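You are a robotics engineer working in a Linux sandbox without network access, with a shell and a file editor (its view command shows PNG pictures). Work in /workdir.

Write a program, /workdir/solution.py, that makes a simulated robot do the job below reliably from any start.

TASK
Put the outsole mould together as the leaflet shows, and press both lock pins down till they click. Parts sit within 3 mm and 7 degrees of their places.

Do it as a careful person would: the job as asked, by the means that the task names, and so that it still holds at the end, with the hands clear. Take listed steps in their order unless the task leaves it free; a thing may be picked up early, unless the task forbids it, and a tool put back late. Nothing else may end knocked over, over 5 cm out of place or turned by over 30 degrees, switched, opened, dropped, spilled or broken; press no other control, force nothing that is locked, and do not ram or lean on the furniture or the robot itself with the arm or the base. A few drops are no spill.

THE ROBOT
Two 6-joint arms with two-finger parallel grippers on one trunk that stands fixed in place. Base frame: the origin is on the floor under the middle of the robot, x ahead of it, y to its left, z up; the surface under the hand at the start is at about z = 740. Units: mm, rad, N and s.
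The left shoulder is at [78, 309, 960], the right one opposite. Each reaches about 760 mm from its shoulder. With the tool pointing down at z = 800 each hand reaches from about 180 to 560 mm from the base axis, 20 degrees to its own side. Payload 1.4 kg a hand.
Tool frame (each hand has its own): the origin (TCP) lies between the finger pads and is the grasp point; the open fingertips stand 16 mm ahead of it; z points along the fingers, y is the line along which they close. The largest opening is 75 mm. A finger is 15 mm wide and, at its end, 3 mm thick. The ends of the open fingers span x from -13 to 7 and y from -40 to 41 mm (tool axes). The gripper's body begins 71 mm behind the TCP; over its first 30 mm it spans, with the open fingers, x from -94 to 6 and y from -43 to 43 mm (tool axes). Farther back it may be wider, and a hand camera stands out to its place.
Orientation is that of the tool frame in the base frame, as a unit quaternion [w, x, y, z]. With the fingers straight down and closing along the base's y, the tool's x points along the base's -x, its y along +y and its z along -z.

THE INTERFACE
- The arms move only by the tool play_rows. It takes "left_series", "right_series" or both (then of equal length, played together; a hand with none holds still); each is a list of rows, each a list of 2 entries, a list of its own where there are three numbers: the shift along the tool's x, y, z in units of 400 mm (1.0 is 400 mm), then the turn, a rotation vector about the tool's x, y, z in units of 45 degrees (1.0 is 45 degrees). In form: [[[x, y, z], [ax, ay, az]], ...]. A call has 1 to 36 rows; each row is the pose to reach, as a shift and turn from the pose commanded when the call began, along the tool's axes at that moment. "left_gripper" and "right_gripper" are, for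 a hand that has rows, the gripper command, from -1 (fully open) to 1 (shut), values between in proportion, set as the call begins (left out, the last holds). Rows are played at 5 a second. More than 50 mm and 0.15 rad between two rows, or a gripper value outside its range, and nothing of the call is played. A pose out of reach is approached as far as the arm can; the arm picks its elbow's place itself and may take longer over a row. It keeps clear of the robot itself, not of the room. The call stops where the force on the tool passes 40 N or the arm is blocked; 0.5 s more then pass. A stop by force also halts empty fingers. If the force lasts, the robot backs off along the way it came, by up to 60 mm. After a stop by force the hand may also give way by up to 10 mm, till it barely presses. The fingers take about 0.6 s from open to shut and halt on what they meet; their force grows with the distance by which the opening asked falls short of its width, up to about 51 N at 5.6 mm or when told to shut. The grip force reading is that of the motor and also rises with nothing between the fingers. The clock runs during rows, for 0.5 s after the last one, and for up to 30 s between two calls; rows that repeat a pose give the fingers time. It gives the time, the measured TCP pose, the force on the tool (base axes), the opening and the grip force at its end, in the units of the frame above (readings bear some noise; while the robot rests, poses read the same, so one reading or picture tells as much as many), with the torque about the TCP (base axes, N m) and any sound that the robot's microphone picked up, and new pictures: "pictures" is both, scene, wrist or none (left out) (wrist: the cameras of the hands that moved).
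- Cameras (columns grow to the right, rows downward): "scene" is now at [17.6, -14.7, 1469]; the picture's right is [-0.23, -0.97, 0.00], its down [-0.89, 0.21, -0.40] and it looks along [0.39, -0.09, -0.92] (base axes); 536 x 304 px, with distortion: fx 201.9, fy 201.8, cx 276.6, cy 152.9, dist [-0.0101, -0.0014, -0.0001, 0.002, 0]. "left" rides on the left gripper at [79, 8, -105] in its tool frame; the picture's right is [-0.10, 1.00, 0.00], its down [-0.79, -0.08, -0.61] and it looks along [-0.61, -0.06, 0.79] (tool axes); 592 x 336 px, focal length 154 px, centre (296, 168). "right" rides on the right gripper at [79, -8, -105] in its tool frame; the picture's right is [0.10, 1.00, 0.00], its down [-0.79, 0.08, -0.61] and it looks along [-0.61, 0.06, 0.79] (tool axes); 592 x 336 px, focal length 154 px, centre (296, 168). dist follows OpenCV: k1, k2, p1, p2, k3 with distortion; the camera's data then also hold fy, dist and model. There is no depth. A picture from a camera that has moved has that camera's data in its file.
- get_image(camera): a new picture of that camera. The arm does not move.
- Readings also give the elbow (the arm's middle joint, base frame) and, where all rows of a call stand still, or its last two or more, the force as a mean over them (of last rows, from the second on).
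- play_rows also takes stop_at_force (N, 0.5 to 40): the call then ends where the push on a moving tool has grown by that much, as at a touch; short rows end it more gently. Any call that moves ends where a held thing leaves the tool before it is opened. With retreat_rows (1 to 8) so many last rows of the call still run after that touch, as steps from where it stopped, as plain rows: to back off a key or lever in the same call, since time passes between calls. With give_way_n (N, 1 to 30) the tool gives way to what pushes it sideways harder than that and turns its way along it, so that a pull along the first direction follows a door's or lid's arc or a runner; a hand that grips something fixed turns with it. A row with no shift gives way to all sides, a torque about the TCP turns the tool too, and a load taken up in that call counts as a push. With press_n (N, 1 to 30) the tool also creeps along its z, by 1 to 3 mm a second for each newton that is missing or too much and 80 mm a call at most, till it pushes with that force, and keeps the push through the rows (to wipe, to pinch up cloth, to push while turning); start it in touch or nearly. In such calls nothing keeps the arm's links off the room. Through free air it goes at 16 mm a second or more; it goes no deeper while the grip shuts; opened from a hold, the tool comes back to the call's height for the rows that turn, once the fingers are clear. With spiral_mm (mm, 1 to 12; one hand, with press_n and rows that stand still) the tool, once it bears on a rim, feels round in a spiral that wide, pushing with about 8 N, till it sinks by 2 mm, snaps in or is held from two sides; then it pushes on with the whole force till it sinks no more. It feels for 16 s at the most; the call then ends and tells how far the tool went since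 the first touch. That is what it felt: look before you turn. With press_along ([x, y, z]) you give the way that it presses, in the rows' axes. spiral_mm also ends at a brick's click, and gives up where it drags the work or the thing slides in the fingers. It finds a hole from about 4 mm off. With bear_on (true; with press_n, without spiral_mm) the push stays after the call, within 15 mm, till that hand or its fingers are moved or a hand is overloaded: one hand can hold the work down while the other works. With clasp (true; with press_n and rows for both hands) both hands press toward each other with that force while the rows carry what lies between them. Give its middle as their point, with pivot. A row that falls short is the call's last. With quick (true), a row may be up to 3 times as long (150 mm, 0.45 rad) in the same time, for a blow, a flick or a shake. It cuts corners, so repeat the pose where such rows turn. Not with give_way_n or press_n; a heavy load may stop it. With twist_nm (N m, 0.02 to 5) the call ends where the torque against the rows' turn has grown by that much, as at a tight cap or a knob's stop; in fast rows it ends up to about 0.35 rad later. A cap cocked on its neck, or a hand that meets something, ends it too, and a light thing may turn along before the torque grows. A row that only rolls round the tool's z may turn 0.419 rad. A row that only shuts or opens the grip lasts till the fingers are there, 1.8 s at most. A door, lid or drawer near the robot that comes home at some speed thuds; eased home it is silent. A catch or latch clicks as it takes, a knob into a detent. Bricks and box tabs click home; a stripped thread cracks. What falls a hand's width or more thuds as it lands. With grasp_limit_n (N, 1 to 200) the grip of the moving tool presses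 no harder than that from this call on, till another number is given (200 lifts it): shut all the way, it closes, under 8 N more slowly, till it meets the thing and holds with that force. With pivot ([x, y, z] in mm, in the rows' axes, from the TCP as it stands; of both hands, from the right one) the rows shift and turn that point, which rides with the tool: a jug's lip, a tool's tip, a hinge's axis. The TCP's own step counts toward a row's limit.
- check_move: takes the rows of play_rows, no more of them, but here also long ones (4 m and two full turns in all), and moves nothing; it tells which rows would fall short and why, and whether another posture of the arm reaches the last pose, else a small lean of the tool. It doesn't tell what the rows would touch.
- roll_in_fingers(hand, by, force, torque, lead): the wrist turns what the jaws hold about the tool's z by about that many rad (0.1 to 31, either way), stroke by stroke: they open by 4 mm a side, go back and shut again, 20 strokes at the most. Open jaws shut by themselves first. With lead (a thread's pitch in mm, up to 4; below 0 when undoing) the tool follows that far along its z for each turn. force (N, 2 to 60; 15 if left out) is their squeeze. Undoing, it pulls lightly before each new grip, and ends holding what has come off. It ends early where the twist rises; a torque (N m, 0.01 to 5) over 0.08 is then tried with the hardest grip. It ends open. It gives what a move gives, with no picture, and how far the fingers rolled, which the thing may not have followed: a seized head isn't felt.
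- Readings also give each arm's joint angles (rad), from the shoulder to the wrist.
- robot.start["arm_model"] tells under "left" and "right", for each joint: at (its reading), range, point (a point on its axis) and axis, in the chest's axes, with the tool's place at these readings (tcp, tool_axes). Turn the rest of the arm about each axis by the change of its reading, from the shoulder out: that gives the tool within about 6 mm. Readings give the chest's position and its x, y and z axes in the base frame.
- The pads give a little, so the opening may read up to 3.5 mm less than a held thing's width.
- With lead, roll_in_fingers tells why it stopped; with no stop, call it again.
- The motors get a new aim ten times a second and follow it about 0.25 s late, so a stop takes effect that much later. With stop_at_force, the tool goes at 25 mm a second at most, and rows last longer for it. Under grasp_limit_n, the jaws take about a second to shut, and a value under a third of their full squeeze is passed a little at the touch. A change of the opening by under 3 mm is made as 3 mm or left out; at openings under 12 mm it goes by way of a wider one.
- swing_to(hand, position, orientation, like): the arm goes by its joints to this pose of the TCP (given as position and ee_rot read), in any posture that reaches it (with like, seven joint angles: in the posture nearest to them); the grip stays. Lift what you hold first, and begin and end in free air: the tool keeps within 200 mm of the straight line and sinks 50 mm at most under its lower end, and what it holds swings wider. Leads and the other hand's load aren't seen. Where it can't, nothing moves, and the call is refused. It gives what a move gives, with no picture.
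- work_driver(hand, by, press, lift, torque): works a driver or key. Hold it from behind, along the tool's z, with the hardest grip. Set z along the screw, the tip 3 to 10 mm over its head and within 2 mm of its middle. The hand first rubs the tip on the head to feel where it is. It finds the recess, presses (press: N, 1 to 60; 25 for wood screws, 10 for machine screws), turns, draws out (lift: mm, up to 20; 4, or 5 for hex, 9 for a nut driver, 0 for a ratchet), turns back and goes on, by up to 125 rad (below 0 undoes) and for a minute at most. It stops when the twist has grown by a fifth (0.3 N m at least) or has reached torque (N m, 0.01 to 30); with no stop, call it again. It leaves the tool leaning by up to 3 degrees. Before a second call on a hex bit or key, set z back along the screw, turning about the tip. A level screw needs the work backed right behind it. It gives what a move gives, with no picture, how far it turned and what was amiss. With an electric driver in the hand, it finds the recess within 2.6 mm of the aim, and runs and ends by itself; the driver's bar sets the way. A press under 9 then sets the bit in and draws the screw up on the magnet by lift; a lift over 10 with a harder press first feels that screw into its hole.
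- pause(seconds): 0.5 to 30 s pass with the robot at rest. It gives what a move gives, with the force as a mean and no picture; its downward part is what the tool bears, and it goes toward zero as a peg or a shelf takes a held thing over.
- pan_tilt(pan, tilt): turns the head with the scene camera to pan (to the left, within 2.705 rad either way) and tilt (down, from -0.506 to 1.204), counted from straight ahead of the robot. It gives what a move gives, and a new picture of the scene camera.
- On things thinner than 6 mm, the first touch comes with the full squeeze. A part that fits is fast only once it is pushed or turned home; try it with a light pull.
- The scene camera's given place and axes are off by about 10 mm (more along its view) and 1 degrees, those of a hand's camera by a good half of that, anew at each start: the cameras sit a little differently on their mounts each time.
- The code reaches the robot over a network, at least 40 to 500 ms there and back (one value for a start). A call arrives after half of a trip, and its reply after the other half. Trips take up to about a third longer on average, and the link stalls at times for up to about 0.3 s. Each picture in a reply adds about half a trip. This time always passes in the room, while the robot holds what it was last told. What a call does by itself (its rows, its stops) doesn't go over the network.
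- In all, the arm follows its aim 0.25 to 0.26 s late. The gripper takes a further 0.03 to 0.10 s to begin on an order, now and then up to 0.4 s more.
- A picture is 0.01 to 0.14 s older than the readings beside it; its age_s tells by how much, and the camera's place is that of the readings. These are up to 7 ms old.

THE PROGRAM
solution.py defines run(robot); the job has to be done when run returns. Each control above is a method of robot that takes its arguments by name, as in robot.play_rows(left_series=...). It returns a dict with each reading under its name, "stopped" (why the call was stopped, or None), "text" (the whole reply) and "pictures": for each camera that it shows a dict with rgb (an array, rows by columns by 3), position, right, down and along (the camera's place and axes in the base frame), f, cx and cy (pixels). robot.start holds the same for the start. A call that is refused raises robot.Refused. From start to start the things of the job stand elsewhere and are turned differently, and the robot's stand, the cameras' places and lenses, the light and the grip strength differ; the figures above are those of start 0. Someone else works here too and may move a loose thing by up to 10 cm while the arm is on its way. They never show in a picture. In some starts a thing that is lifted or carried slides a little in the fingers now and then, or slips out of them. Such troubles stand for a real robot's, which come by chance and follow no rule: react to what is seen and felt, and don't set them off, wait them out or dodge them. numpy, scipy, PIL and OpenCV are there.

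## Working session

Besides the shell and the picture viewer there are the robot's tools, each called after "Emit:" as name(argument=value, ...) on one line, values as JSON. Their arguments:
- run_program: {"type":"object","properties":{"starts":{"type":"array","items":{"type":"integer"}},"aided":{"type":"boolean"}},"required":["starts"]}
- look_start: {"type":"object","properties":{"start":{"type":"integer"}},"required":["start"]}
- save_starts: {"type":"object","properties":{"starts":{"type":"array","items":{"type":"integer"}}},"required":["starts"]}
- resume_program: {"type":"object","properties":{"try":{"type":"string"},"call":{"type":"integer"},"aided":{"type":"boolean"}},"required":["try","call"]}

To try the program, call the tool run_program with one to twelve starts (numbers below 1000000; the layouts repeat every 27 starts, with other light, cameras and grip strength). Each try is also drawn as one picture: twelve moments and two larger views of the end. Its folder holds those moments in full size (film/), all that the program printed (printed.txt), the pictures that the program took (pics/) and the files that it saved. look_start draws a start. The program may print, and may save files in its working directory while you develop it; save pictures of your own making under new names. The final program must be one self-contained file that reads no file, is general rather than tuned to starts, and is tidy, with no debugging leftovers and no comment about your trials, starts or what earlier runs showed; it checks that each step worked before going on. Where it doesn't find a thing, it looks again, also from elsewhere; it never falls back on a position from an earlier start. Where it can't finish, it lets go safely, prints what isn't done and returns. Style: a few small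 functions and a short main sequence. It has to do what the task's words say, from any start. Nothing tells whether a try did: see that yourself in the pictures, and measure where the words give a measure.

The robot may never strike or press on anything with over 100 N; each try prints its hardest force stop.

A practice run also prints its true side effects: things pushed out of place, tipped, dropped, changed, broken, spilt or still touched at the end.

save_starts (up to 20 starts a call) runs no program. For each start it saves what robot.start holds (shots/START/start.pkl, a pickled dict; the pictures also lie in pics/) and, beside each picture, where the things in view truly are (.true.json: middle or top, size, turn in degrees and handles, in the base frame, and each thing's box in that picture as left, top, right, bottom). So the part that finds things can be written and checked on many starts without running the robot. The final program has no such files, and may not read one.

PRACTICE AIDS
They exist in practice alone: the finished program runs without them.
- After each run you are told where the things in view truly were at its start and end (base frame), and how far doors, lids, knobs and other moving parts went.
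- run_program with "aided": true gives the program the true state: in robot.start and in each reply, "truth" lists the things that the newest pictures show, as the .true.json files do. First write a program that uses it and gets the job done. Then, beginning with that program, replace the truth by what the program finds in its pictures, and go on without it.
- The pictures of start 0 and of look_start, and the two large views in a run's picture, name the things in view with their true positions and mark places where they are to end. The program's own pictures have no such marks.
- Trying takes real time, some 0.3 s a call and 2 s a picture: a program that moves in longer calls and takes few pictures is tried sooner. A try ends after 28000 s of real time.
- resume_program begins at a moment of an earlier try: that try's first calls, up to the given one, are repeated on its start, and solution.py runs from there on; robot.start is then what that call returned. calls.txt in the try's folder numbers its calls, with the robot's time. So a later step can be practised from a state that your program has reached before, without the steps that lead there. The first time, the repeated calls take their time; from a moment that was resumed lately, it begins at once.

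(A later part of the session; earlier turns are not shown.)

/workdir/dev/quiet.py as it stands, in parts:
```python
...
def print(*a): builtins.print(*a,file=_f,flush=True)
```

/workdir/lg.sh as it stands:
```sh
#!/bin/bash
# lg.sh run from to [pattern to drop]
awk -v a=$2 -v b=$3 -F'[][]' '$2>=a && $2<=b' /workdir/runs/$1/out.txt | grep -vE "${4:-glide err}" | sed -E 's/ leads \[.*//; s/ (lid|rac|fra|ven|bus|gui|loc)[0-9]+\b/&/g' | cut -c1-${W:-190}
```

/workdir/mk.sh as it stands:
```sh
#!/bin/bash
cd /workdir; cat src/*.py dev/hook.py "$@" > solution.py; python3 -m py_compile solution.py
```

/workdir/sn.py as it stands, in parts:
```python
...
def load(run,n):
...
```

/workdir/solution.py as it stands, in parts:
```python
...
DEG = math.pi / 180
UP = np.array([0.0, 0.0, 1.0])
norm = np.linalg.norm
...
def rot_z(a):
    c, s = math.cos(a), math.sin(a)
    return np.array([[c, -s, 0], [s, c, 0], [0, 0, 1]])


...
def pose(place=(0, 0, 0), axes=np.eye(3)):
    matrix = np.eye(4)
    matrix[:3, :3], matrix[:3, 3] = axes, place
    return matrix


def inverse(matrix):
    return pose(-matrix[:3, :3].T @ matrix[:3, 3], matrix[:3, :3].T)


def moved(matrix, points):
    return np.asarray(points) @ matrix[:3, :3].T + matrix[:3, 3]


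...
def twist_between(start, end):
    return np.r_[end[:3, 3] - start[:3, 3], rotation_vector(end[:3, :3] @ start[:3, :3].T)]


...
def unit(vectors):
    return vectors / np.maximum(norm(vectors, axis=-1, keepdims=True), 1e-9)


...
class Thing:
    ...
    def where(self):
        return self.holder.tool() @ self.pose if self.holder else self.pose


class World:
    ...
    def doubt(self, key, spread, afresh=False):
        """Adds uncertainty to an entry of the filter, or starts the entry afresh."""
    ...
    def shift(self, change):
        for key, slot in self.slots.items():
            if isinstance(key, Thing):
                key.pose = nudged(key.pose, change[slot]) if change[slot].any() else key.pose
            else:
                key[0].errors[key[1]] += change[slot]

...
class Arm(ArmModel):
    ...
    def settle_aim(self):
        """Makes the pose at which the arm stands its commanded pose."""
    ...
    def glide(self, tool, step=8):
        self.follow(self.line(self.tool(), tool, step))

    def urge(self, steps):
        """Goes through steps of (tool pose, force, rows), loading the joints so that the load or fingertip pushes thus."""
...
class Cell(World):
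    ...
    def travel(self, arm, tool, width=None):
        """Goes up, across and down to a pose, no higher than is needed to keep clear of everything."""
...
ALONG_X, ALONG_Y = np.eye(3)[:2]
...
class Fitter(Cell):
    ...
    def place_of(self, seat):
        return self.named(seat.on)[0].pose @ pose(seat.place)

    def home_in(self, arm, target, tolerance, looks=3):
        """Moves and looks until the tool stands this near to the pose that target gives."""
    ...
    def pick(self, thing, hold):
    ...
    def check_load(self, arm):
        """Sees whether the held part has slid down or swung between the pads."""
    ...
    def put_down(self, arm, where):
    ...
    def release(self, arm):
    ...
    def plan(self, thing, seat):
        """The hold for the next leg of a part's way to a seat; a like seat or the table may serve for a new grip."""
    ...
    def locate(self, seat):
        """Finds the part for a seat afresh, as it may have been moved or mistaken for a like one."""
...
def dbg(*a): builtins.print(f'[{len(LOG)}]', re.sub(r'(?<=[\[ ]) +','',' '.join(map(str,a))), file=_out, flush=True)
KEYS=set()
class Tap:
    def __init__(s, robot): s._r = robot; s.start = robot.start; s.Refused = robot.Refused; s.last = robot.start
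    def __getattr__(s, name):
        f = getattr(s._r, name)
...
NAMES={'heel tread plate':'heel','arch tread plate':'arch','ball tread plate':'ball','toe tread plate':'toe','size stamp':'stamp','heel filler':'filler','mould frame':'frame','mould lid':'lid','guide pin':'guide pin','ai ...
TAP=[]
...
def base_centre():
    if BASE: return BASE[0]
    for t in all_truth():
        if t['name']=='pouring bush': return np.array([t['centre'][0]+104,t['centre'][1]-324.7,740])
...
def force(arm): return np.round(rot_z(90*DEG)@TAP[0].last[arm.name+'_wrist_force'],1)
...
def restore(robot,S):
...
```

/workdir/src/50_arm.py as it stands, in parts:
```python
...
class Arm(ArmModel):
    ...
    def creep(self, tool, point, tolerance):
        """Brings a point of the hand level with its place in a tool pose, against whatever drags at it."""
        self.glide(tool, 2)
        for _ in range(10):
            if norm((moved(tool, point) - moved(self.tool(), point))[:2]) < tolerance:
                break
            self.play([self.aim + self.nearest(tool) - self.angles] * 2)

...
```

```bash
cd /workdir && W=230 ./lg.sh 041_start2 36 152 'glide err'
```

```text
[36] look l [-153. -208. 52.] inn [0.9 0. 0.2] bas79 rac17 ven57 bus60 fra0 lid67 loc78 q3 0.4 | lock pin [-113.3 -247.8 39.2] up [-41.1 39.9] yaw -159.0 err [1.2 -2.2 0.3]
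[36] == feel lock pin [0.7 0.7] 4 0 goal [118.8 -1. 33.8]
[38] look l [109. -10. 140.] inn [-0.2 -0.2 -0.3] bas72 ven67 gui59 sta97 toe60 lid53 loc59 q3 0.3 | lock pin [113.4 -2.4 83.4] up [3.7 2. ] yaw 45.1 err [0.1 0.7 -1.7]
[41] look l [111. -10. 126.] inn [0.7 -0.7 0.4] bas68 ven68 gui72 sta65 toe57 fra2 lid58 loc51 q3 0.3 | lock pin [116.5 -3.2 70.1] up [3.4 2.1] yaw 45.0 err [0.1 -0.1 -1. ]
[46] look l [109. -11. 114.] inn [-0.2 -0.1 -0.2] bas67 ven79 gui85 sta28 toe55 fra2 lid45 loc75 q3 0.3 | lock pin [114.6 -5.5 57.8] up [3.5 3.1] yaw 44.9 err [-0.8 -0.8 -1.3]
[48] look l [110. -9. 119.] inn [-0.5 0.1 0.8] bas64 ven45 gui78 sta66 toe62 arc81 fra1 lid50 loc70 q3 0.3 | lock pin [116.4 -2.7 62.2] up [3.1 2.4] yaw 44.9 err [-0.3 -0.4 -0.8]
[49]  urge lag [-2.4 -2. -8.6] [-1.1 0.6 0.2] F [-3.1 -2.3 0.6] lock pin [116.5 -3.4 47.3] up [3.3 3.1] yaw 45.0 err [-0. -0.8 0.2] 
[50]  urge lag [-1.1 -2. -8.3] [-0.8 0.8 0.1] F [-0.2 0.8 3.8] lock pin [117. -3.8 44.3] up [1. 0.2] yaw 44.9 err [0.2 -1.7 -2.7] 
[52] look l [109. -11. 101.] inn [0. 0.6 -0.1] bas50 ven60 gui86 toe66 arc74 fra1 lid45 loc77 q3 0.4 | lock pin [116.5 -2.5 45.1] up [1.3 0.2] yaw 44.8 err [-0.1 -0.4 -1.9]
[52] == sunk True [-2.3 -1.6 11.2] true err [-0.1 -0.4 -1.9] yaw 213 tilt 1
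[52] == catch
[53]  urge lag [0.2 1.6 3.1] [0.2 -0.3 -0.1] F [-2.1 -0.1 2.2] lock pin [121. -0.7 46. ] up [-0.2 -0.8] yaw 44.8 err [0.6 -0.1 -1. ] vent[496 52 800]t0 pin[497 16 780]t1 pin[496 -10 818]t2
[54]  urge lag [2.5 0.8 1.7] [0.6 -0.2 -0.1] F [4.5 2.5 -1.5] lock pin [115.2 -1.3 44.7] up [-0. -1.1] yaw 44.8 err [-2.1 0.2 -1.3] vent[496 54 800]t0 pin[496 17 780]t2 pin[495 -7 817]t3
[55]  urge lag [-1.8 2.2 4.2] [0.7 0. 0.1] F [-3.5 -6.6 1.8] lock pin [116.3 4.3 47.1] up [0.2 -1.2] yaw 44.9 err [-1.9 1.6 -0.9] vent[498 53 800]t0 pin[498 16 780]t3 pin[499 -8 819]t2
[56]  urge lag [0.1 2.1 3.4] [0.2 -0.8 0.2] F [1.2 4.8 -0.8] lock pin [118.9 -4.2 46.4] up [-0.6 -0.8] yaw 45.0 err [1.3 -0.6 -1.6] vent[495 53 800]t0 pin[496 16 780]t3 pin[493 -7 819]t3
[66]  creep 10 [-0.4 -0.2 -0.5] [-0.9 -3.2 3.4] vent[496 53 800]t0 pin[496 16 780]t2 pin[496 -8 812]t3
[68]  urge lag [-0.1 -1.1 1. ] [-0.2 -0.2 -0.1] F [-1. -1.4 6. ] lock pin [118.2 -1.4 32.8] up [-0. -0.4] yaw 44.7 err [-0.1 -0.6 -2.2] vent[496 53 800]t0 pin[496 16 780]t2 pin[496 -8 806]t3
[69] == caught lock pin [118.5 -0.6 34.4] up [-0. -0.6] yaw 44.6 err [0.2 0.1 -0.6] vent[496 53 800]t0 pin[496 16 780]t2 pin[496 -8 806]t3
[70]  urge lag [23.3 33.5 80.9] [12.9 -8.3 -0.3] F [-0.2 -1.7 -0.6] lock pin [149.6 44.8 130.7] up [-8.3 -13.3] yaw 43.9 err [1.8 0.6 -0.5] 
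[72] == out lock pin [120.6 0.6 81.2] up [-0.6 -0.9] yaw 44.7 err [1. 1.1 -0.8]
[72] == feel lock pin [0.7 0.7] 4 0 goal [118.9 -0.9 33.8]
[75] look l [107. -8. 125.] inn [-1.6 0.5 -2.4] bas49 ven24 gui56 sta23 toe60 fra3 lid29 loc75 q3 0.4 | lock pin [113.9 -1.4 69.1] up [2.4 2.7] yaw 45.3 err [-0.1 1.1 -1.9]
[80] look l [111. -9. 117.] inn [-0.2 0.1 -0.8] bas28 ven23 gui61 sta0 toe53 arc80 fra3 lid35 loc72 q3 0.4 | lock pin [117.7 -1. 60.9] up [2.7 1.3] yaw 44.6 err [-0.1 0.8 -3.1]
[81]  urge lag [-1.3 -3.4 -3.6] [-1.2 0.4 -0.2] F [-3.8 -3.7 3.7] lock pin [117.8 -4.9 52.2] up [3.2 3.1] yaw 44.6 err [0.2 -0.2 -4.9] 
[82]  urge lag [1.2 -3.1 -1.4] [-0.5 -0. -0.3] F [-2.1 -2.9 5.4] lock pin [120.1 -4.5 51.4] up [0.1 -0.1] yaw 44.5 err [0.9 -0.6 -5.6] 
[83]  urge lag [1.1 -0.7 4.9] [0.2 -0.7 -0.4] F [-1.9 -4.2 7.8] lock pin [120.7 -1.5 50.9] up [-0.6 -0.7] yaw 44.5 err [-0.9 0.1 -6.1] 
[84]  urge lag [-0.2 -1.6 -6.7] [-0.6 -0. -0.1] F [-1.2 -1.7 3.2] lock pin [118.7 -3.1 41.1] up [0.2 0. ] yaw 44.7 err [0.5 -1.1 -4.9] 
[86] look l [111. -10. 100.] inn [1.2 1.1 2.4] bas50 ven51 gui99 toe67 arc78 fra1 lid44 loc82 q3 0.5 | lock pin [119.6 -0.5 44.7] up [0.5 -0.9] yaw 44.5 err [1.6 1. -1.3]
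[86] == sunk True [0.8 0.4 10.9] true err [1.6 1. -1.3] yaw 213 tilt 1
[86] == catch
[87]  urge lag [-1.5 2.8 1.4] [0.3 0. 0.2] F [-3.8 -2.8 1.5] lock pin [122.1 2.6 44.2] up [0.2 -0.9] yaw 45.0 err [0.9 2.2 -0.8] vent[496 51 800]t0 pin[497 15 780]t1 pin[497 -11 816]t1
[88]  urge lag [1.8 1.2 0.4] [0.6 -0. 0.1] F [2.8 1.3 -2.9] lock pin [117.4 1.3 43.3] up [0.1 -1.2] yaw 45.0 err [-1.8 2.7 -1.7] vent[496 52 800]t0 pin[496 16 780]t2 pin[495 -9 816]t1
[89]  urge lag [-0.8 2.2 2.4] [0.7 0.1 -0. ] F [-1.8 -5.8 1.1] lock pin [118.9 6.3 45.3] up [0.3 -1.2] yaw 44.8 err [-1.3 2.7 -1.7] vent[498 52 800]t0 pin[498 16 780]t2 pin[500 -10 818]t1
[90]  urge lag [0.4 3.8 1.1] [0.4 -0.5 0.1] F [2.1 6. -3.1] lock pin [120.7 -0.2 44.1] up [-0.4 -1. ] yaw 44.9 err [2.2 1.2 -0.9] vent[496 52 800]t0 pin[496 16 780]t1 pin[495 -8 816]t1
[100]  creep 10 [-0.1 -0.2 -0.8] [-1.1 -0.6 0.9] vent[496 52 800]t0 pin[497 16 780]t0 pin[497 -9 812]t1
[102]  urge lag [0. -0.8 1.5] [-0.1 -0.2 0. ] F [-1.2 -1.1 5.1] lock pin [120. 2. 33.3] up [-0. -0.5] yaw 44.8 err [0.7 1.7 -2.7] vent[496 52 800]t0 pin[497 16 780]t0 pin[497 -9 807]t1
[103] == caught lock pin [120.2 2.3 34.5] up [-0.1 -0.6] yaw 44.8 err [0.9 2. -1.5] vent[496 52 800]t0 pin[497 16 780]t0 pin[497 -9 807]t1
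[104]  urge lag [22.4 32.3 76.2] [12.1 -7.6 -0.5] F [1.2 1.9 -0.2] lock pin [149.8 45.8 125.6] up [-7.7 -12.6] yaw 43.8 err [2.4 2. -0.4] 
[106] == out lock pin [122.6 3.3 81.7] up [-0.6 -0.9] yaw 44.5 err [2. 2.8 -0.3]
[106] == feel lock pin [0.7 0.7] 4 0 goal [118.9 -0.9 33.8]
[109] look l [109. -11. 122.] inn [-0.6 0.2 -1.4] bas48 ven28 gui59 sta22 toe62 fra5 lid34 loc90 q3 0.4 | lock pin [115.5 -4.7 66.6] up [2.7 2.6] yaw 45.4 err [0.7 1.7 -2.5]
[112] look l [111. -8. 117.] inn [-0.2 0.1 -0.9] bas28 ven26 gui48 sta0 toe39 arc80 fra2 lid31 loc80 q3 0.4 | lock pin [118.2 -0.7 61. ] up [2.9 1.4] yaw 44.5 err [1.5 1.1 -3.1]
[115] look l [111. -9. 117.] inn [0.5 0.2 0.8] bas21 ven36 gui58 sta0 toe47 arc80 fra4 lid35 loc79 q3 0.4 | lock pin [118.2 -2.4 61.1] up [2.5 1.5] yaw 44.7 err [1.3 1.5 -3. ]
[116]  urge lag [-1.2 -3.4 -2.3] [-1.2 0.2 0.1] F [-2.4 -4.3 4.5] lock pin [118.1 -4.8 53.6] up [3. 3.1] yaw 44.9 err [2.4 0.9 -3.5] 
[117]  urge lag [1.6 -3.5 -0.4] [-0.4 -0. -0.4] F [-1.2 -1.9 6.9] lock pin [120.5 -4.9 52.3] up [0.1 -0.2] yaw 44.5 err [2.3 -0.9 -4.7] 
[118]  urge lag [2.3 0.7 6.6] [0.4 -0.8 -0.3] F [-2.5 -2.5 8.5] lock pin [122. 0.1 52.7] up [-0.6 -1. ] yaw 44.5 err [1.4 0.6 -4.3] 
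[119]  urge lag [-2.6 1.3 2.7] [0.1 -0.2 0.1] F [-2.1 -0.8 7.6] lock pin [116.5 0.6 52.4] up [-0.1 -0.7] yaw 45.0 err [5.2 -1.8 -4.6] 
[121] look l [101. -7. 111.] inn [-4.2 -0.1 1.4] bas36 ven37 gui67 toe52 arc74 fra2 lid48 loc71 q3 0.4 | lock pin [110.3 2.2 55.7] up [0.7 -0.7] yaw 46.2 err [-0.6 -0.1 -1.3]
[121] == sunk False [-8.6 3.1 21.9] true err [-0.6 -0.1 -1.3] yaw 214 tilt 4
[122] == feel lock pin [-0.7 -0.7] 4 0 goal [118.9 -0.8 33.8]
[125] look l [109. -8. 125.] inn [1.5 -0.5 -1.1] bas48 ven21 gui63 toe53 arc77 fra2 lid39 loc83 q3 0.5 | lock pin [121.4 3.4 71.3] up [-2.4 -3.1] yaw 44.8 err [0.9 0.8 -1.8]
[129] look l [110. -11. 114.] inn [1.3 -0.5 -0.7] bas40 ven27 gui47 toe53 arc80 fra5 lid46 loc73 q3 0.5 | lock pin [122.6 0.2 60.7] up [-2.5 -3.2] yaw 44.5 err [0.9 1.5 -1.4]
[132] look l [109. -11. 116.] inn [0. 0.9 1.2] bas37 ven32 gui47 toe56 arc76 fra4 lid47 loc84 q3 0.5 | lock pin [120.9 0.7 62.6] up [-2.5 -3.2] yaw 44.7 err [1.3 1. -1.5]
[133]  urge lag [0.3 -1.3 -1.1] [-0.4 -0.2 -0.2] F [3.1 2.5 1.9] lock pin [118.8 -3.2 54.9] up [-2.6 -2.7] yaw 44.7 err [2.1 0.4 -2.1] 
[134]  urge lag [0.2 -0. 1. ] [-0.5 -0.6 -0.2] F [-2. -1.9 6.6] lock pin [119.8 -1.3 53.9] up [-0.5 -0.1] yaw 44.7 err [2.2 0.6 -3.1] 
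[135]  urge lag [2. 0.1 -7.4] [-0.5 -0.2 -0.5] F [2.2 3.1 1.9] lock pin [121.2 -1.3 38.4] up [-0.1 -0.1] yaw 44.3 err [1.9 -0.3 -3.6] 
[137] look l [111. -9. 95.] inn [-0.1 0.7 1.3] bas45 ven47 gui74 toe68 arc78 fra1 lid46 loc61 q3 0.4 | lock pin [120.6 0.4 40.6] up [0.3 -0.5] yaw 44.3 err [1.5 1.2 -1.4]
[137] == sunk True [1.7 1.2 6.8] true err [1.5 1.2 -1.4] yaw 213 tilt 3
[137] == catch
[138]  urge lag [-0.6 1.2 0.4] [0.1 0.1 -0.1] F [-3.2 -0.4 -0.9] lock pin [123.9 1.6 43.2] up [0.2 -0.6] yaw 44.8 err [2.7 2.3 0.2] vent[496 52 800]t0 pin[496 16 780]t1 pin[496 -11 814]t3
[139]  urge lag [0.2 0.2 -0.5] [0.4 -0. -0. ] F [4.4 2.9 -2.3] lock pin [116.8 1. 42.5] up [0.1 -1. ] yaw 44.8 err [-1.4 1.5 -0.5] vent[508 63 805]t90 pin[497 16 780]t1 pin[496 -8 814]t1
[140]  urge lag [-2. 0.5 -1.1] [0.1 0.3 0. ] F [-3.8 -7.1 0.5] lock pin [118.1 5. 41.7] up [0.4 -0.7] yaw 44.8 err [-1. 2.7 -0.3] vent[509 63 805]t90 pin[498 16 780]t1 pin[499 -9 813]t1
[141]  urge lag [-0.2 2.8 1.4] [0.5 -0.6 -0.1] F [3. 6.1 -2.9] lock pin [120.8 -0.2 44.4] up [-0.4 -1.1] yaw 44.8 err [2.3 1.2 0.4] vent[509 62 805]t90 pin[496 16 780]t1 pin[495 -8 815]t0
[148]  creep 7 [0.3 0.2 0.4] [-0.5 -1.6 2.7] vent[509 62 805]t90 pin[497 16 780]t0 pin[498 -9 812]t1
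[150]  urge lag [0.3 -0.3 1.4] [-0.1 -0.1 -0. ] F [-1.6 -1.9 6.2] lock pin [120.8 1.8 33.2] up [0. -0.4] yaw 44.8 err [1.5 1.6 -0.8] vent[509 62 805]t90 pin[497 16 780]t0 pin[497 -9 805]t1
[151] == caught lock pin [120.6 1.7 33.3] up [0.1 -0.5] yaw 44.8 err [1.4 1.5 -0.7] vent[509 62 805]t90 pin[497 16 780]t0 pin[497 -9 805]t1
[152]  urge lag [22.6 33.1 78.5] [12.3 -7.7 -0.2] F [-0. -1.6 -2.4] lock pin [150.4 46.1 126.8] up [-7.6 -12.6] yaw 44.1 err [3. 1.3 0.7] 
```

```bash
cd /workdir; cat gp.py
```

```text
import pickle,sys,numpy as np
run=sys.argv[1]; names=sys.argv[2].split(','); a,b=int(sys.argv[3]),int(sys.argv[4])
st,L=pickle.load(open(f'runs/{run}/log.pkl','rb'))
last=None
for i,l in enumerate(L):
    if not a<=i+1<=b: continue
    t=l[2].get('truth') or []
    t=t['things'] if isinstance(t,dict) else t
    s=' '.join(f"{x['name'].split()[-1]}({x['centre'][0]:.0f},{x['centre'][1]:.0f},{x['centre'][2]:.0f})y{x['yaw']}t{x['tilt']}" for x in t if any(n in x['name'] for n in names) and x["centre"][2]>765)
    if s and s!=last: print(i+1,s); last=s
```

```bash
cd /workdir && cat > hop.py <<'E'
import pickle,sys,numpy as np,glob
for run in sys.argv[1:]:
    st,L=pickle.load(open(f'runs/{run}/log.pkl','rb'))
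    rows=[]
    for i,l in enumerate(L):
        t=l[2].get('truth') or []
        t=t['things'] if isinstance(t,dict) else t
        f=lambda n:[x for x in t if n in x['name'] and x['centre'][2]>770 and abs(x['centre'][0]-497)<30 and -30<x['centre'][1]<260]
        v=f('vent'); p=f('lock'); g=f('guide'); lid=f('lid')
        s=lambda xs:' '.join(f"({x['centre'][0]:.0f},{x['centre'][1]:.0f},{x['centre'][2]:.0f})t{x['tilt']}" for x in xs)
        if v: rows.append((i+1,l[0],len(l[1].get('left_series',l[1].get('right_series',[]))),v,f"V{s(v)} P{s(p)} G{s(g)} L{s(lid)} w{l[2].get('left_width'):.0f}/{l[2].get('right_width'):.0f}"))
    bad=False
    print(run)
    for k,r in enumerate(rows):
        b=any(x['tilt']>9 for x in r[3])
        if b and not bad:
            for q in rows[max(k-3,0):k+2]: print('  ',q[0],q[1][:5],q[2],q[4])
            break
E
python3 hop.py 030_start1 032_start2 033_start2 034_start2 035_start2 036_start2 037_start2 038_start2 039_start2 040_start2 041_start2; python3 - <<'E'
import json,glob
f=sorted(glob.glob('/workdir/shots/2/*scene*.true.json')+glob.glob('/workdir/shots/2/pics/*scene*.true.json'))[0]
t=json.load(open(f))
for x in (t['things'] if isinstance(t,dict) else t):
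    if 'pin' in x['name'] or 'vent' in x['name']: print(x)
E
```

```text
030_start1
   1 play_ 22 V(509,25,775)t90 P G L w75/75
   2 play_ 1 V(509,25,775)t90 P G L w75/75
032_start2
033_start2
   2 play_ 15 V(495,52,800)t0 P(495,-8,796)t1 G(496,16,780)t3 L(496,111,805)t0 w19/75
   3 play_ 3 V(495,52,800)t0 P(495,-8,796)t1 G(496,16,780)t3 L(496,111,805)t0 w19/75
   4 play_ 3 V(495,52,800)t0 P(495,-8,796)t1 G(496,16,780)t3 L(496,111,805)t0 w19/75
   5 play_ 3 V(501,52,803)t31 P(497,-9,796)t1 G(497,16,780)t0 L(497,110,805)t0 w20/75
   6 play_ 3 V(501,52,803)t31 P(497,-9,796)t1 G(497,16,780)t0 L(497,110,805)t0 w23/75
034_start2
   2 play_ 3 V(495,52,800)t0 P(495,-8,796)t1 G(496,16,780)t3 L(496,111,805)t0 w19/75
   3 play_ 3 V(495,52,800)t0 P(495,-8,802)t1 G(496,16,780)t3 L(496,111,805)t0 w19/75
   4 play_ 3 V(495,52,800)t0 P(495,-8,809)t1 G(496,16,780)t3 L(496,111,805)t0 w19/75
   5 play_ 3 V(485,34,805)t91 P(497,-9,796)t1 G(497,16,780)t0 L(497,110,805)t0 w27/75
   6 play_ 5 V(485,34,805)t91 P(497,-9,796)t1 G(497,16,780)t0 L(497,110,805)t0 w27/75
035_start2
   1 play_ 3 V(495,52,800)t0 P(495,-8,796)t1 G(496,16,780)t3 L(496,111,805)t0 w19/75
   2 play_ 3 V(496,50,803)t23 P(496,-9,796)t2 G(497,16,780)t0 L(496,110,805)t0 w19/75
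   3 play_ 3 V(496,50,803)t23 P(496,-9,796)t2 G(497,16,780)t0 L(496,110,805)t0 w19/75
036_start2
   4 play_ 3 V(495,52,800)t0 P(495,-8,796)t1 G(496,16,780)t3 L(496,111,805)t0 w19/75
   5 play_ 3 V(495,52,800)t0 P(495,-8,796)t1 G(496,16,780)t3 L(496,111,805)t0 w19/75
   6 play_ 3 V(496,52,800)t0 P(495,-8,796)t1 G(496,16,780)t3 L(496,111,805)t0 w19/75
   7 play_ 3 V(512,52,805)t90 P(496,-9,796)t2 G(497,16,780)t0 L(497,110,805)t0 w19/75
   8 play_ 3 V(512,52,805)t90 P(496,-9,796)t2 G(497,16,780)t0 L(497,110,805)t0 w19/75
037_start2
038_start2
   52 play_ 3 V(496,52,800)t0 P(494,-10,812)t5 G(497,16,780)t0 L(497,110,805)t0 w25/75
   53 play_ 6 V(496,51,800)t0 P(493,-10,812)t5 G(496,16,780)t3 L(496,109,805)t0 w19/75
   54 play_ 2 V(496,51,800)t0 P(493,-10,812)t5 G(496,16,780)t3 L(496,109,805)t0 w19/75
   55 play_ 5 V(497,65,805)t90 P(497,-10,800)t2 G(497,16,780)t0 L(497,109,805)t0 w25/75
   56 play_ 3 V(497,65,805)t90 P(497,-10,800)t2 G(497,16,780)t0 L(497,109,805)t0 w25/75
039_start2
040_start2
041_start2
   136 swing 0 V(496,53,800)t0 P(496,-9,813)t3 G(496,16,780)t1 L(496,110,805)t0 w19/75
   137 play_ 1 V(496,53,800)t0 P(496,-9,813)t3 G(496,16,780)t1 L(496,110,805)t0 w19/75
   138 play_ 6 V(496,52,800)t0 P(496,-11,814)t3 G(496,16,780)t1 L(496,110,805)t0 w19/75
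   139 play_ 6 V(508,63,805)t90 P(496,-8,814)t1 G(497,16,780)t1 L(496,110,805)t0 w19/75
   140 play_ 6 V(509,63,805)t90 P(499,-9,813)t1 G(498,16,780)t1 L(497,110,805)t0 w19/75
{'name': 'guide pin', 'centre': [567.0, 435.0, 782.0], 'size': [10.0, 10.0, 56.0], 'yaw': -90.0, 'tilt': 0, 'foot_top_z': [754.0, 810.0]}
{'name': 'air vent', 'centre': [353.0, 435.0, 776.0], 'size': [13.0, 13.0, 20.0], 'yaw': -90.0, 'tilt': 0, 'foot_top_z': [767.0, 786.0]}
{'name': 'air vent', 'centre': [319.0, 435.0, 776.0], 'size': [13.0, 13.0, 20.0], 'yaw': -90.0, 'tilt': 0, 'foot_top_z': [767.0, 786.0]}
{'name': 'lock pin', 'centre': [274.0, 246.0, 750.0], 'size': [20.0, 20.0, 60.0], 'yaw': 136.0, 'tilt': 90, 'foot_top_z': [738.0, 762.0], 'box': [207, 169, 219, 182]}
{'name': 'lock pin', 'centre': [550.0, 280.0, 750.0], 'size': [20.0, 20.0, 60.0], 'yaw': 58.0, 'tilt': 90, 'foot_top_z': [738.0, 762.0], 'box': [211, 109, 222, 120]}
```

```bash
cd /workdir && python3 gp.py 041_start2 vent,lock,guide 46 152 | cut -c1-200; cat dev/e10.py | head -40
```

```text
46 vent(495,54,800)y-149.0t0 pin(496,17,780)y-124.0t3 pin(494,-7,830)y123.0t4
47 vent(495,54,800)y-149.0t0 pin(496,17,780)y-124.0t3 pin(496,-8,834)y123.0t2
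49 vent(495,54,800)y-150.0t0 pin(496,17,780)y-124.0t3 pin(496,-8,818)y123.0t3
50 vent(495,54,800)y-150.0t0 pin(496,17,780)y-124.0t3 pin(495,-7,818)y123.0t1
53 vent(496,52,800)y-149.0t0 pin(497,16,780)y-124.0t1 pin(496,-10,818)y123.0t2
54 vent(496,54,800)y-149.0t0 pin(496,17,780)y-124.0t2 pin(495,-7,817)y123.0t3
55 vent(498,53,800)y-148.0t0 pin(498,16,780)y-122.0t3 pin(499,-8,819)y123.0t2
56 vent(495,53,800)y-150.0t0 pin(496,16,780)y-124.0t3 pin(493,-7,819)y123.0t3
57 vent(495,53,800)y-150.0t0 pin(496,16,780)y-124.0t2 pin(496,-8,813)y123.0t3
58 vent(496,53,800)y-150.0t0 pin(496,16,780)y-124.0t2 pin(496,-8,813)y123.0t3
64 vent(496,53,800)y-150.0t0 pin(496,16,780)y-124.0t2 pin(496,-8,812)y123.0t3
67 vent(496,53,800)y-150.0t0 pin(496,16,780)y-124.0t2 pin(496,-8,811)y123.0t3
68 vent(496,53,800)y-150.0t0 pin(496,16,780)y-124.0t2 pin(496,-8,806)y123.0t3
70 vent(498,51,800)y-148.0t0 pin(498,15,780)y-123.0t3 pin(534,-33,901)y122.0t15
72 vent(498,51,800)y-148.0t0 pin(498,15,780)y-123.0t3 pin(496,-9,853)y123.0t0
73 vent(498,51,800)y-148.0t0 pin(498,15,780)y-123.0t3 pin(497,-5,843)y124.0t4
74 vent(498,51,800)y-148.0t0 pin(498,15,780)y-123.0t3 pin(496,-5,842)y124.0t4
76 vent(498,51,800)y-148.0t0 pin(498,15,780)y-123.0t3 pin(498,-7,835)y124.0t4
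77 vent(498,51,800)y-148.0t0 pin(498,15,780)y-123.0t3 pin(497,-9,835)y123.0t4
78 vent(498,51,800)y-148.0t0 pin(498,15,780)y-123.0t3 pin(496,-8,835)y123.0t4
79 vent(498,51,800)y-148.0t0 pin(498,15,780)y-123.0t3 pin(496,-9,835)y123.0t4
81 vent(498,51,800)y-148.0t0 pin(498,15,780)y-123.0t3 pin(494,-9,828)y123.0t5
82 vent(498,51,800)y-148.0t0 pin(498,15,780)y-123.0t3 pin(493,-9,828)y123.0t1
83 vent(498,51,800)y-148.0t0 pin(498,15,780)y-123.0t3 pin(495,-11,828)y123.0t1
84 vent(496,53,800)y-150.0t0 pin(496,16,780)y-123.0t3 pin(495,-8,817)y123.0t1
87 vent(496,51,800)y-150.0t0 pin(497,15,780)y-124.0t1 pin(497,-11,816)y124.0t1
88 vent(496,52,800)y-150.0t0 pin(496,16,780)y-122.0t2 pin(495,-9,816)y123.0t1
89 vent(498,52,800)y-149.0t0 pin(498,16,780)y-122.0t2 pin(500,-10,818)y123.0t1
90 vent(496,52,800)y-150.0t0 pin(496,16,780)y-123.0t1 pin(495,-8,816)y124.0t1
91 vent(496,52,800)y-150.0t0 pin(497,16,780)y-123.0t0 pin(497,-10,813)y124.0t1
95 vent(496,52,800)y-150.0t0 pin(497,16,780)y-123.0t0 pin(497,-9,812)y124.0t1
101 vent(496,52,800)y-150.0t0 pin(497,16,780)y-123.0t0 pin(497,-9,811)y124.0t0
102 vent(496,52,800)y-150.0t0 pin(497,16,780)y-123.0t0 pin(497,-9,807)y124.0t1
104 vent(498,51,800)y-149.0t0 pin(498,15,780)y-123.0t3 pin(534,-33,896)y123.0t12
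106 vent(498,51,800)y-149.0t0 pin(498,15,780)y-123.0t3 pin(497,-10,853)y124.0t3
107 vent(498,51,800)y-149.0t0 pin(498,15,780)y-123.0t3 pin(493,-6,840)y124.0t7
109 vent(498,51,800)y-149.0t0 pin(498,15,780)y-123.0t3 pin(492,-6,840)y124.0t7
110 vent(498,51,800)y-149.0t0 pin(498,15,780)y-123.0t3 pin(494,-7,833)y124.0t7
111 vent(498,51,800)y-149.0t0 pin(498,15,780)y-123.0t3 pin(495,-8,834)y123.0t7
112 vent(498,51,800)y-149.0t0 pin(498,15,780)y-123.0t3 pin(496,-8,835)y123.0t7
113 vent(498,51,800)y-149.0t0 pin(498,15,780)y-123.0t3 pin(493,-8,833)y123.0t7
114 vent(498,51,800)y-149.0t0 pin(498,15,780)y-123.0t3 pin(494,-8,835)y124.0t7
116 vent(498,51,800)y-149.0t0 pin(498,15,780)y-123.0t3 pin(493,-7,828)y124.0t8
117 vent(498,51,800)y-149.0t0 pin(498,15,780)y-123.0t3 pin(493,-8,828)y124.0t4
118 vent(498,51,800)y-149.0t0 pin(498,15,780)y-123.0t3 pin(496,-10,828)y123.0t3
119 vent(498,51,800)y-149.0t0 pin(498,15,780)y-123.0t3 pin(499,-1,828)y124.0t4
122 vent(498,51,800)y-149.0t0 pin(498,15,780)y-123.0t3 pin(498,0,836)y124.0t4
123 vent(498,51,800)y-149.0t0 pin(498,15,780)y-123.0t3 pin(498,-9,844)y123.0t1
126 vent(498,51,800)y-149.0t0 pin(498,15,780)y-123.0t3 pin(494,-7,831)y123.0t0
127 vent(498,51,800)y-149.0t0 pin(498,15,780)y-123.0t3 pin(492,-8,830)y123.0t0
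128 vent(498,51,800)y-149.0t0 pin(498,15,780)y-123.0t3 pin(494,-10,833)y123.0t1
130 vent(498,51,800)y-149.0t0 pin(498,15,780)y-123.0t3 pin(495,-9,837)y123.0t1
131 vent(498,51,800)y-149.0t0 pin(498,15,780)y-123.0t3 pin(495,-8,836)y124.0t1
132 vent(498,51,800)y-149.0t0 pin(498,15,780)y-123.0t3 pin(495,-8,835)y124.0t1
133 vent(498,51,800)y-149.0t0 pin(498,15,780)y-123.0t3 pin(492,-5,828)y124.0t0
134 vent(498,51,800)y-149.0t0 pin(498,15,780)y-123.0t3 pin(495,-7,828)y123.0t3
135 vent(496,53,800)y-150.0t0 pin(496,16,780)y-124.0t1 pin(496,-9,813)y123.0t3
138 vent(496,52,800)y-150.0t0 pin(496,16,780)y-124.0t1 pin(496,-11,814)y124.0t3
139 vent(508,63,805)y-26.0t90 pin(497,16,780)y-124.0t1 pin(496,-8,814)y124.0t1
140 vent(509,63,805)y-26.0t90 pin(498,16,780)y-123.0t1 pin(499,-9,813)y124.0t1
141 vent(509,62,805)y-26.0t90 pin(496,16,780)y-123.0t1 pin(495,-8,815)y124.0t0
142 vent(509,62,805)y-26.0t90 pin(497,16,780)y-123.0t0 pin(497,-9,813)y124.0t1
145 vent(509,62,805)y-26.0t90 pin(497,16,780)y-123.0t0 pin(498,-9,813)y124.0t1
147 vent(509,62,805)y-26.0t90 pin(497,16,780)y-123.0t0 pin(498,-9,812)y124.0t1
149 vent(509,62,805)y-26.0t90 pin(497,16,780)y-123.0t0 pin(497,-9,809)y124.0t1
150 vent(509,62,805)y-26.0t90 pin(497,16,780)y-123.0t0 pin(497,-9,805)y124.0t1
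152 vent(510,62,805)y-25.0t90 pin(498,15,780)y-123.0t3 pin(535,-33,896)y124.0t11
def T(o): return ' '.join(f"{x['name'][:1]}{x['name'][-3:]}{np.int32(x['centre'])%100}t{x['tilt']}"+(f"y{x['yaw']:.0f}" if 'lid' in x['name'] else '') for x in o['truth'] if x['name'] in('air vent','mould lid','lock pin','guide pin') and x['centre'][1]<210)
def main(robot):
    last=[robot.start]; prev=['']
    def P(tag,d=(0,0,0),n=2,always=False,**k):
        q=last[0]['left_ee_rot']; R=Rotation.from_quat(np.roll(q,-1)).as_matrix()
        o=robot.play_rows(left_series=[[list(R.T@np.array(d)*(i+1)/n/400),[0,0,0]] for i in range(n)],**k); last[0]=o
        s=re.sub(' +',' ',T(o))
        if s!=prev[0] or always: dbg(tag,np.round(np.array(o['left_position'])%100,1),np.int32(o['left_wrist_force']),s,*[x for x in o['text'].split('\n') if 'heard' in x])
        prev[0]=s; return o
    def get(name): return [x for x in last[0]['truth'] if x['name']==name and x['centre'][1]<100][0]
    P('pic',pictures='both')
    def lift():
        for k in range(30):
            if get('lock pin')['centre'][2]>=811: break
            P('up',(0,0,3))
    def drop():
        P('before',always=True); P('open',n=5,left_gripper=0.35,always=True); P('wait',n=3,always=True); P('shut',n=6,left_gripper=1,always=True)
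    lift()
    for k in range(40):
        if get('guide pin')['tilt']<=1: break
        P('side',(0.8,-0.5,0))
    for k in range(14):
        g=get('lock pin')['centre']; P('down',(0.8*(496.5-g[0]),0.8*(-9.5-g[1]),-3),always=True)
    for k in range(16): P('up',(0,0,5),always=True)
```

```bash
cd /workdir && cat > dev/e11.py <<'E'
LID_PLAY=np.array([1.3,1.3,0.1,0.002,0.002,0.012])
def W():
    t=TAP[0].last.get('truth') or []; B=base_centre()
    out=''
    for x in (t['things'] if isinstance(t,dict) else t):
        n=NAMES.get(x['name']); p=rot_z(90*DEG)@(x['centre']-B)
        if n in('vent','guide pin','lock pin') and p[2]>30 and abs(p[1])<40 and p[0]*SIDE[0]>0 and abs(p[0])<150:
            out+=f"{n[0].upper()}({p[0]:.0f},{p[1]:.0f},{p[2]-30*(n=='lock pin'):.0f})t{x['tilt']}"+(f"y{x['yaw']:.0f} " if n=='vent' else ' ')
    return out
SIDE=[1]
def loosen(c):
    for seat,thing in c.fitted.items():
        if seat.on=='lid' or seat.name=='lid': c.doubt(thing,LID_PLAY)
        if seat.name=='guide pin': c.doubt(thing,np.array([.3,.3,0,.03,.03,0]))
def get_pin(c,seat):
    while True:
        thing=c.locate(seat); hold=c.plan(thing,seat); arm=hold.arm; c.pick(thing,hold)
        if hold.seat: return arm,thing,hold.goal
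        c.put_down(arm,hold.goal); c.release(arm)
def st(arm,tag): dbg('#',tag,np.round(arm.load.where()[:3,3],1),'F',force(arm),W())
def peck(c,arm,seat,goal,depth=48):
    pin=arm.load
    def tool(shift,z): return pose((*(c.place_of(seat)[:2,3]+shift[:2]),z),goal[:3,:3])@inverse(pin.pose)
    line=unit(np.cross((goal@inverse(pin.pose))[:3,1],UP)); side=np.cross(UP,line)
    if norm(twist_between(arm.tool(),tool(0*UP,70))[:2])>25:
        c.travel(arm,tool(0*UP,86)); c.check_load(arm)
    arm.glide(tool(0*UP,70)); arm.settle_aim()
    for a,b in ((0,0),(0,0),(2,0),(-2,0),(0,1.5),(0,-1.5),(4,0),(-4,0)):
        loosen(c); c.check_load(arm); shift=a*line+b*side
        c.home_in(arm,lambda:tool(shift,62),0.7,2)
        arm.creep(tool(shift,62),pin.pose[:3,3],0.5)
        st(arm,f'above lid {np.round(c.place_of(seat)[:2,3],1)}')
        arm.glide(tool(shift,depth),2)
        st(arm,'pecked')
        if pin.where()[2,3]<depth+3: return True
        arm.glide(tool(shift,64),3)
def centre(c,arm,goal,z):
    pin=arm.load
    def tool(spot,z): return pose((*spot[:2],z),goal[:3,:3])@inverse(pin.pose)
    middle=pin.where()[:3,3]
    for way in (ALONG_X,ALONG_Y):
        ends=[]
        for side in (way,-way):
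            arm.urge([(tool(middle+4*side,z),2*side,5),(tool(middle+4*side,z),2*side,1)]); st(arm,'side')
            ends.append(moved(pin.where(),3*UP))
        middle+=way*(np.mean(ends,0)-middle)
    return middle,tool
def main(robot):
    c=restore(robot,STATE); seat=LOCKS[0]
    arm,pin,goal=get_pin(c,seat)
    for off in ((0,0),(0,1.5),(-1.5,0)):
        if not peck(c,arm,seat,goal): return
        middle,tool=centre(c,arm,goal,50); middle[:2]+=off
        arm.creep(tool(middle,50),moved(pin.pose,3*UP),0.4); st(arm,f'centred {off} {np.round(middle,1)}')
        for z in np.arange(48,23,-2):
            arm.glide(tool(middle,z),1); st(arm,f'z{z}')
        for z in np.arange(30,80,4):
            arm.glide(tool(middle,z),2); st(arm,f'up{z}')
            if pin.where()[2,3]>63: break
        arm.settle_aim()
E
cat > res2.py <<'E'
# res2.py run key exp.py : builds solution.py with STATE of a check point and an experiment file defining main
import pickle,sys,base64,zlib,os,numpy as np
run,key=sys.argv[1],eval(sys.argv[2]); n,S=pickle.load(open(f'/workdir/runs/{run}/check.pkl','rb'))[key]
st,L=pickle.load(open(f'/workdir/runs/{run}/log.pkl','rb'))
if S.get('base') is None:
    for o in [st]+[l[2] for l in L]:
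        t=o.get('truth') or []
        b=[x for x in (t['things'] if isinstance(t,dict) else t) if x['name']=='pouring bush']
        if b: S['base']=np.array([b[0]['centre'][0]+104,b[0]['centre'][1]-324.7,740]); break
open('/workdir/dev/res.py','w').write(f"import base64,zlib\nSTATE=pickle.loads(zlib.decompress(base64.b64decode({base64.b64encode(zlib.compress(pickle.dumps(S)))!r})))\n")
os.system('/workdir/mk.sh dev/res.py '+' '.join(sys.argv[3:]))
print('resume',run,'at call',len(open(f'/workdir/runs/{run}/calls.txt').readlines())-len(L)+n)
E
python3 -c "
import pickle
print({k:v[0] for k,v in pickle.load(open('/workdir/runs/041_start2/check.pkl','rb')).items()})"; python3 res2.py 031_start2 13 dev/e11.py
```

```text
{}
resume 031_start2 at call 323
```

Emit:
resume_program(try="031_start2", call=323, aided=true)

```text
start 2: the program ran to its end; ended at 1252 s after 378 calls; force stops 0; side effects: md lock0 is still touched; picture: runs/042_start2/film.png
truly, at the start (base frame, mm): heel tread plate middle [327.0, -238.0, 752.0], turned 88.0 degrees; arch tread plate middle [425.0, -214.0, 747.0], turned -75.0 degrees; ball tread plate middle [515.0, -224.0, 747.0], turned 112.0 degrees; toe tread plate middle [489.0, -101.0, 747.0], turned -133.0 degrees; size stamp middle [595.0, -74.0, 750.0], turned 149.0 degrees; heel filler middle [609.0, -196.0, 745.0], turned -7.0 degrees; mould frame middle [377.0, 0.0, 751.0], turned 79.0 degrees; mould lid middle [478.0, 348.0, 755.0], turned 1.0 degrees; guide pin middle [567.0, 435.0, 782.0], turned -90.0 degrees; air vent middle [353.0, 435.0, 776.0], turned -90.0 degrees; air vent middle [319.0, 435.0, 776.0], turned -90.0 degrees; pouring bush middle [393.0, 435.0, 779.0], turned -90.0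 degrees; lock pin middle [274.0, 246.0, 750.0], turned 136.0 degrees; lock pin middle [550.0, 280.0, 750.0], turned 58.0 degrees; mould leaflet middle [731.0, 49.0, 873.0], turned -90.0 degrees
truly, at the end (base frame, mm): heel tread plate middle [327.0, -238.0, 752.0], turned 88.0 degrees; arch tread plate middle [425.0, -214.0, 747.0], turned -75.0 degrees; ball tread plate middle [515.0, -224.0, 747.0], turned 112.0 degrees; toe tread plate middle [489.0, -101.0, 747.0], turned -133.0 degrees; size stamp middle [595.0, -74.0, 750.0], turned 149.0 degrees; heel filler middle [609.0, -196.0, 745.0], turned -7.0 degrees; mould frame middle [496.0, 110.0, 779.0], turned -90.0 degrees; mould lid middle [496.0, 110.0, 805.0], turned -90.0 degrees; air vent middle [496.0, 52.0, 800.0], turned -149.0 degrees; guide pin middle [497.0, 16.0, 780.0], turned -124.0 degrees; lock pin middle [494.0, -8.0, 837.0], turned 124.0 degrees; lock pin middle [312.0, 314.0, 750.0], turned -87.0 degrees; mould leaflet middle [731.0, 49.0, 873.0], turned -90.0 degrees
```

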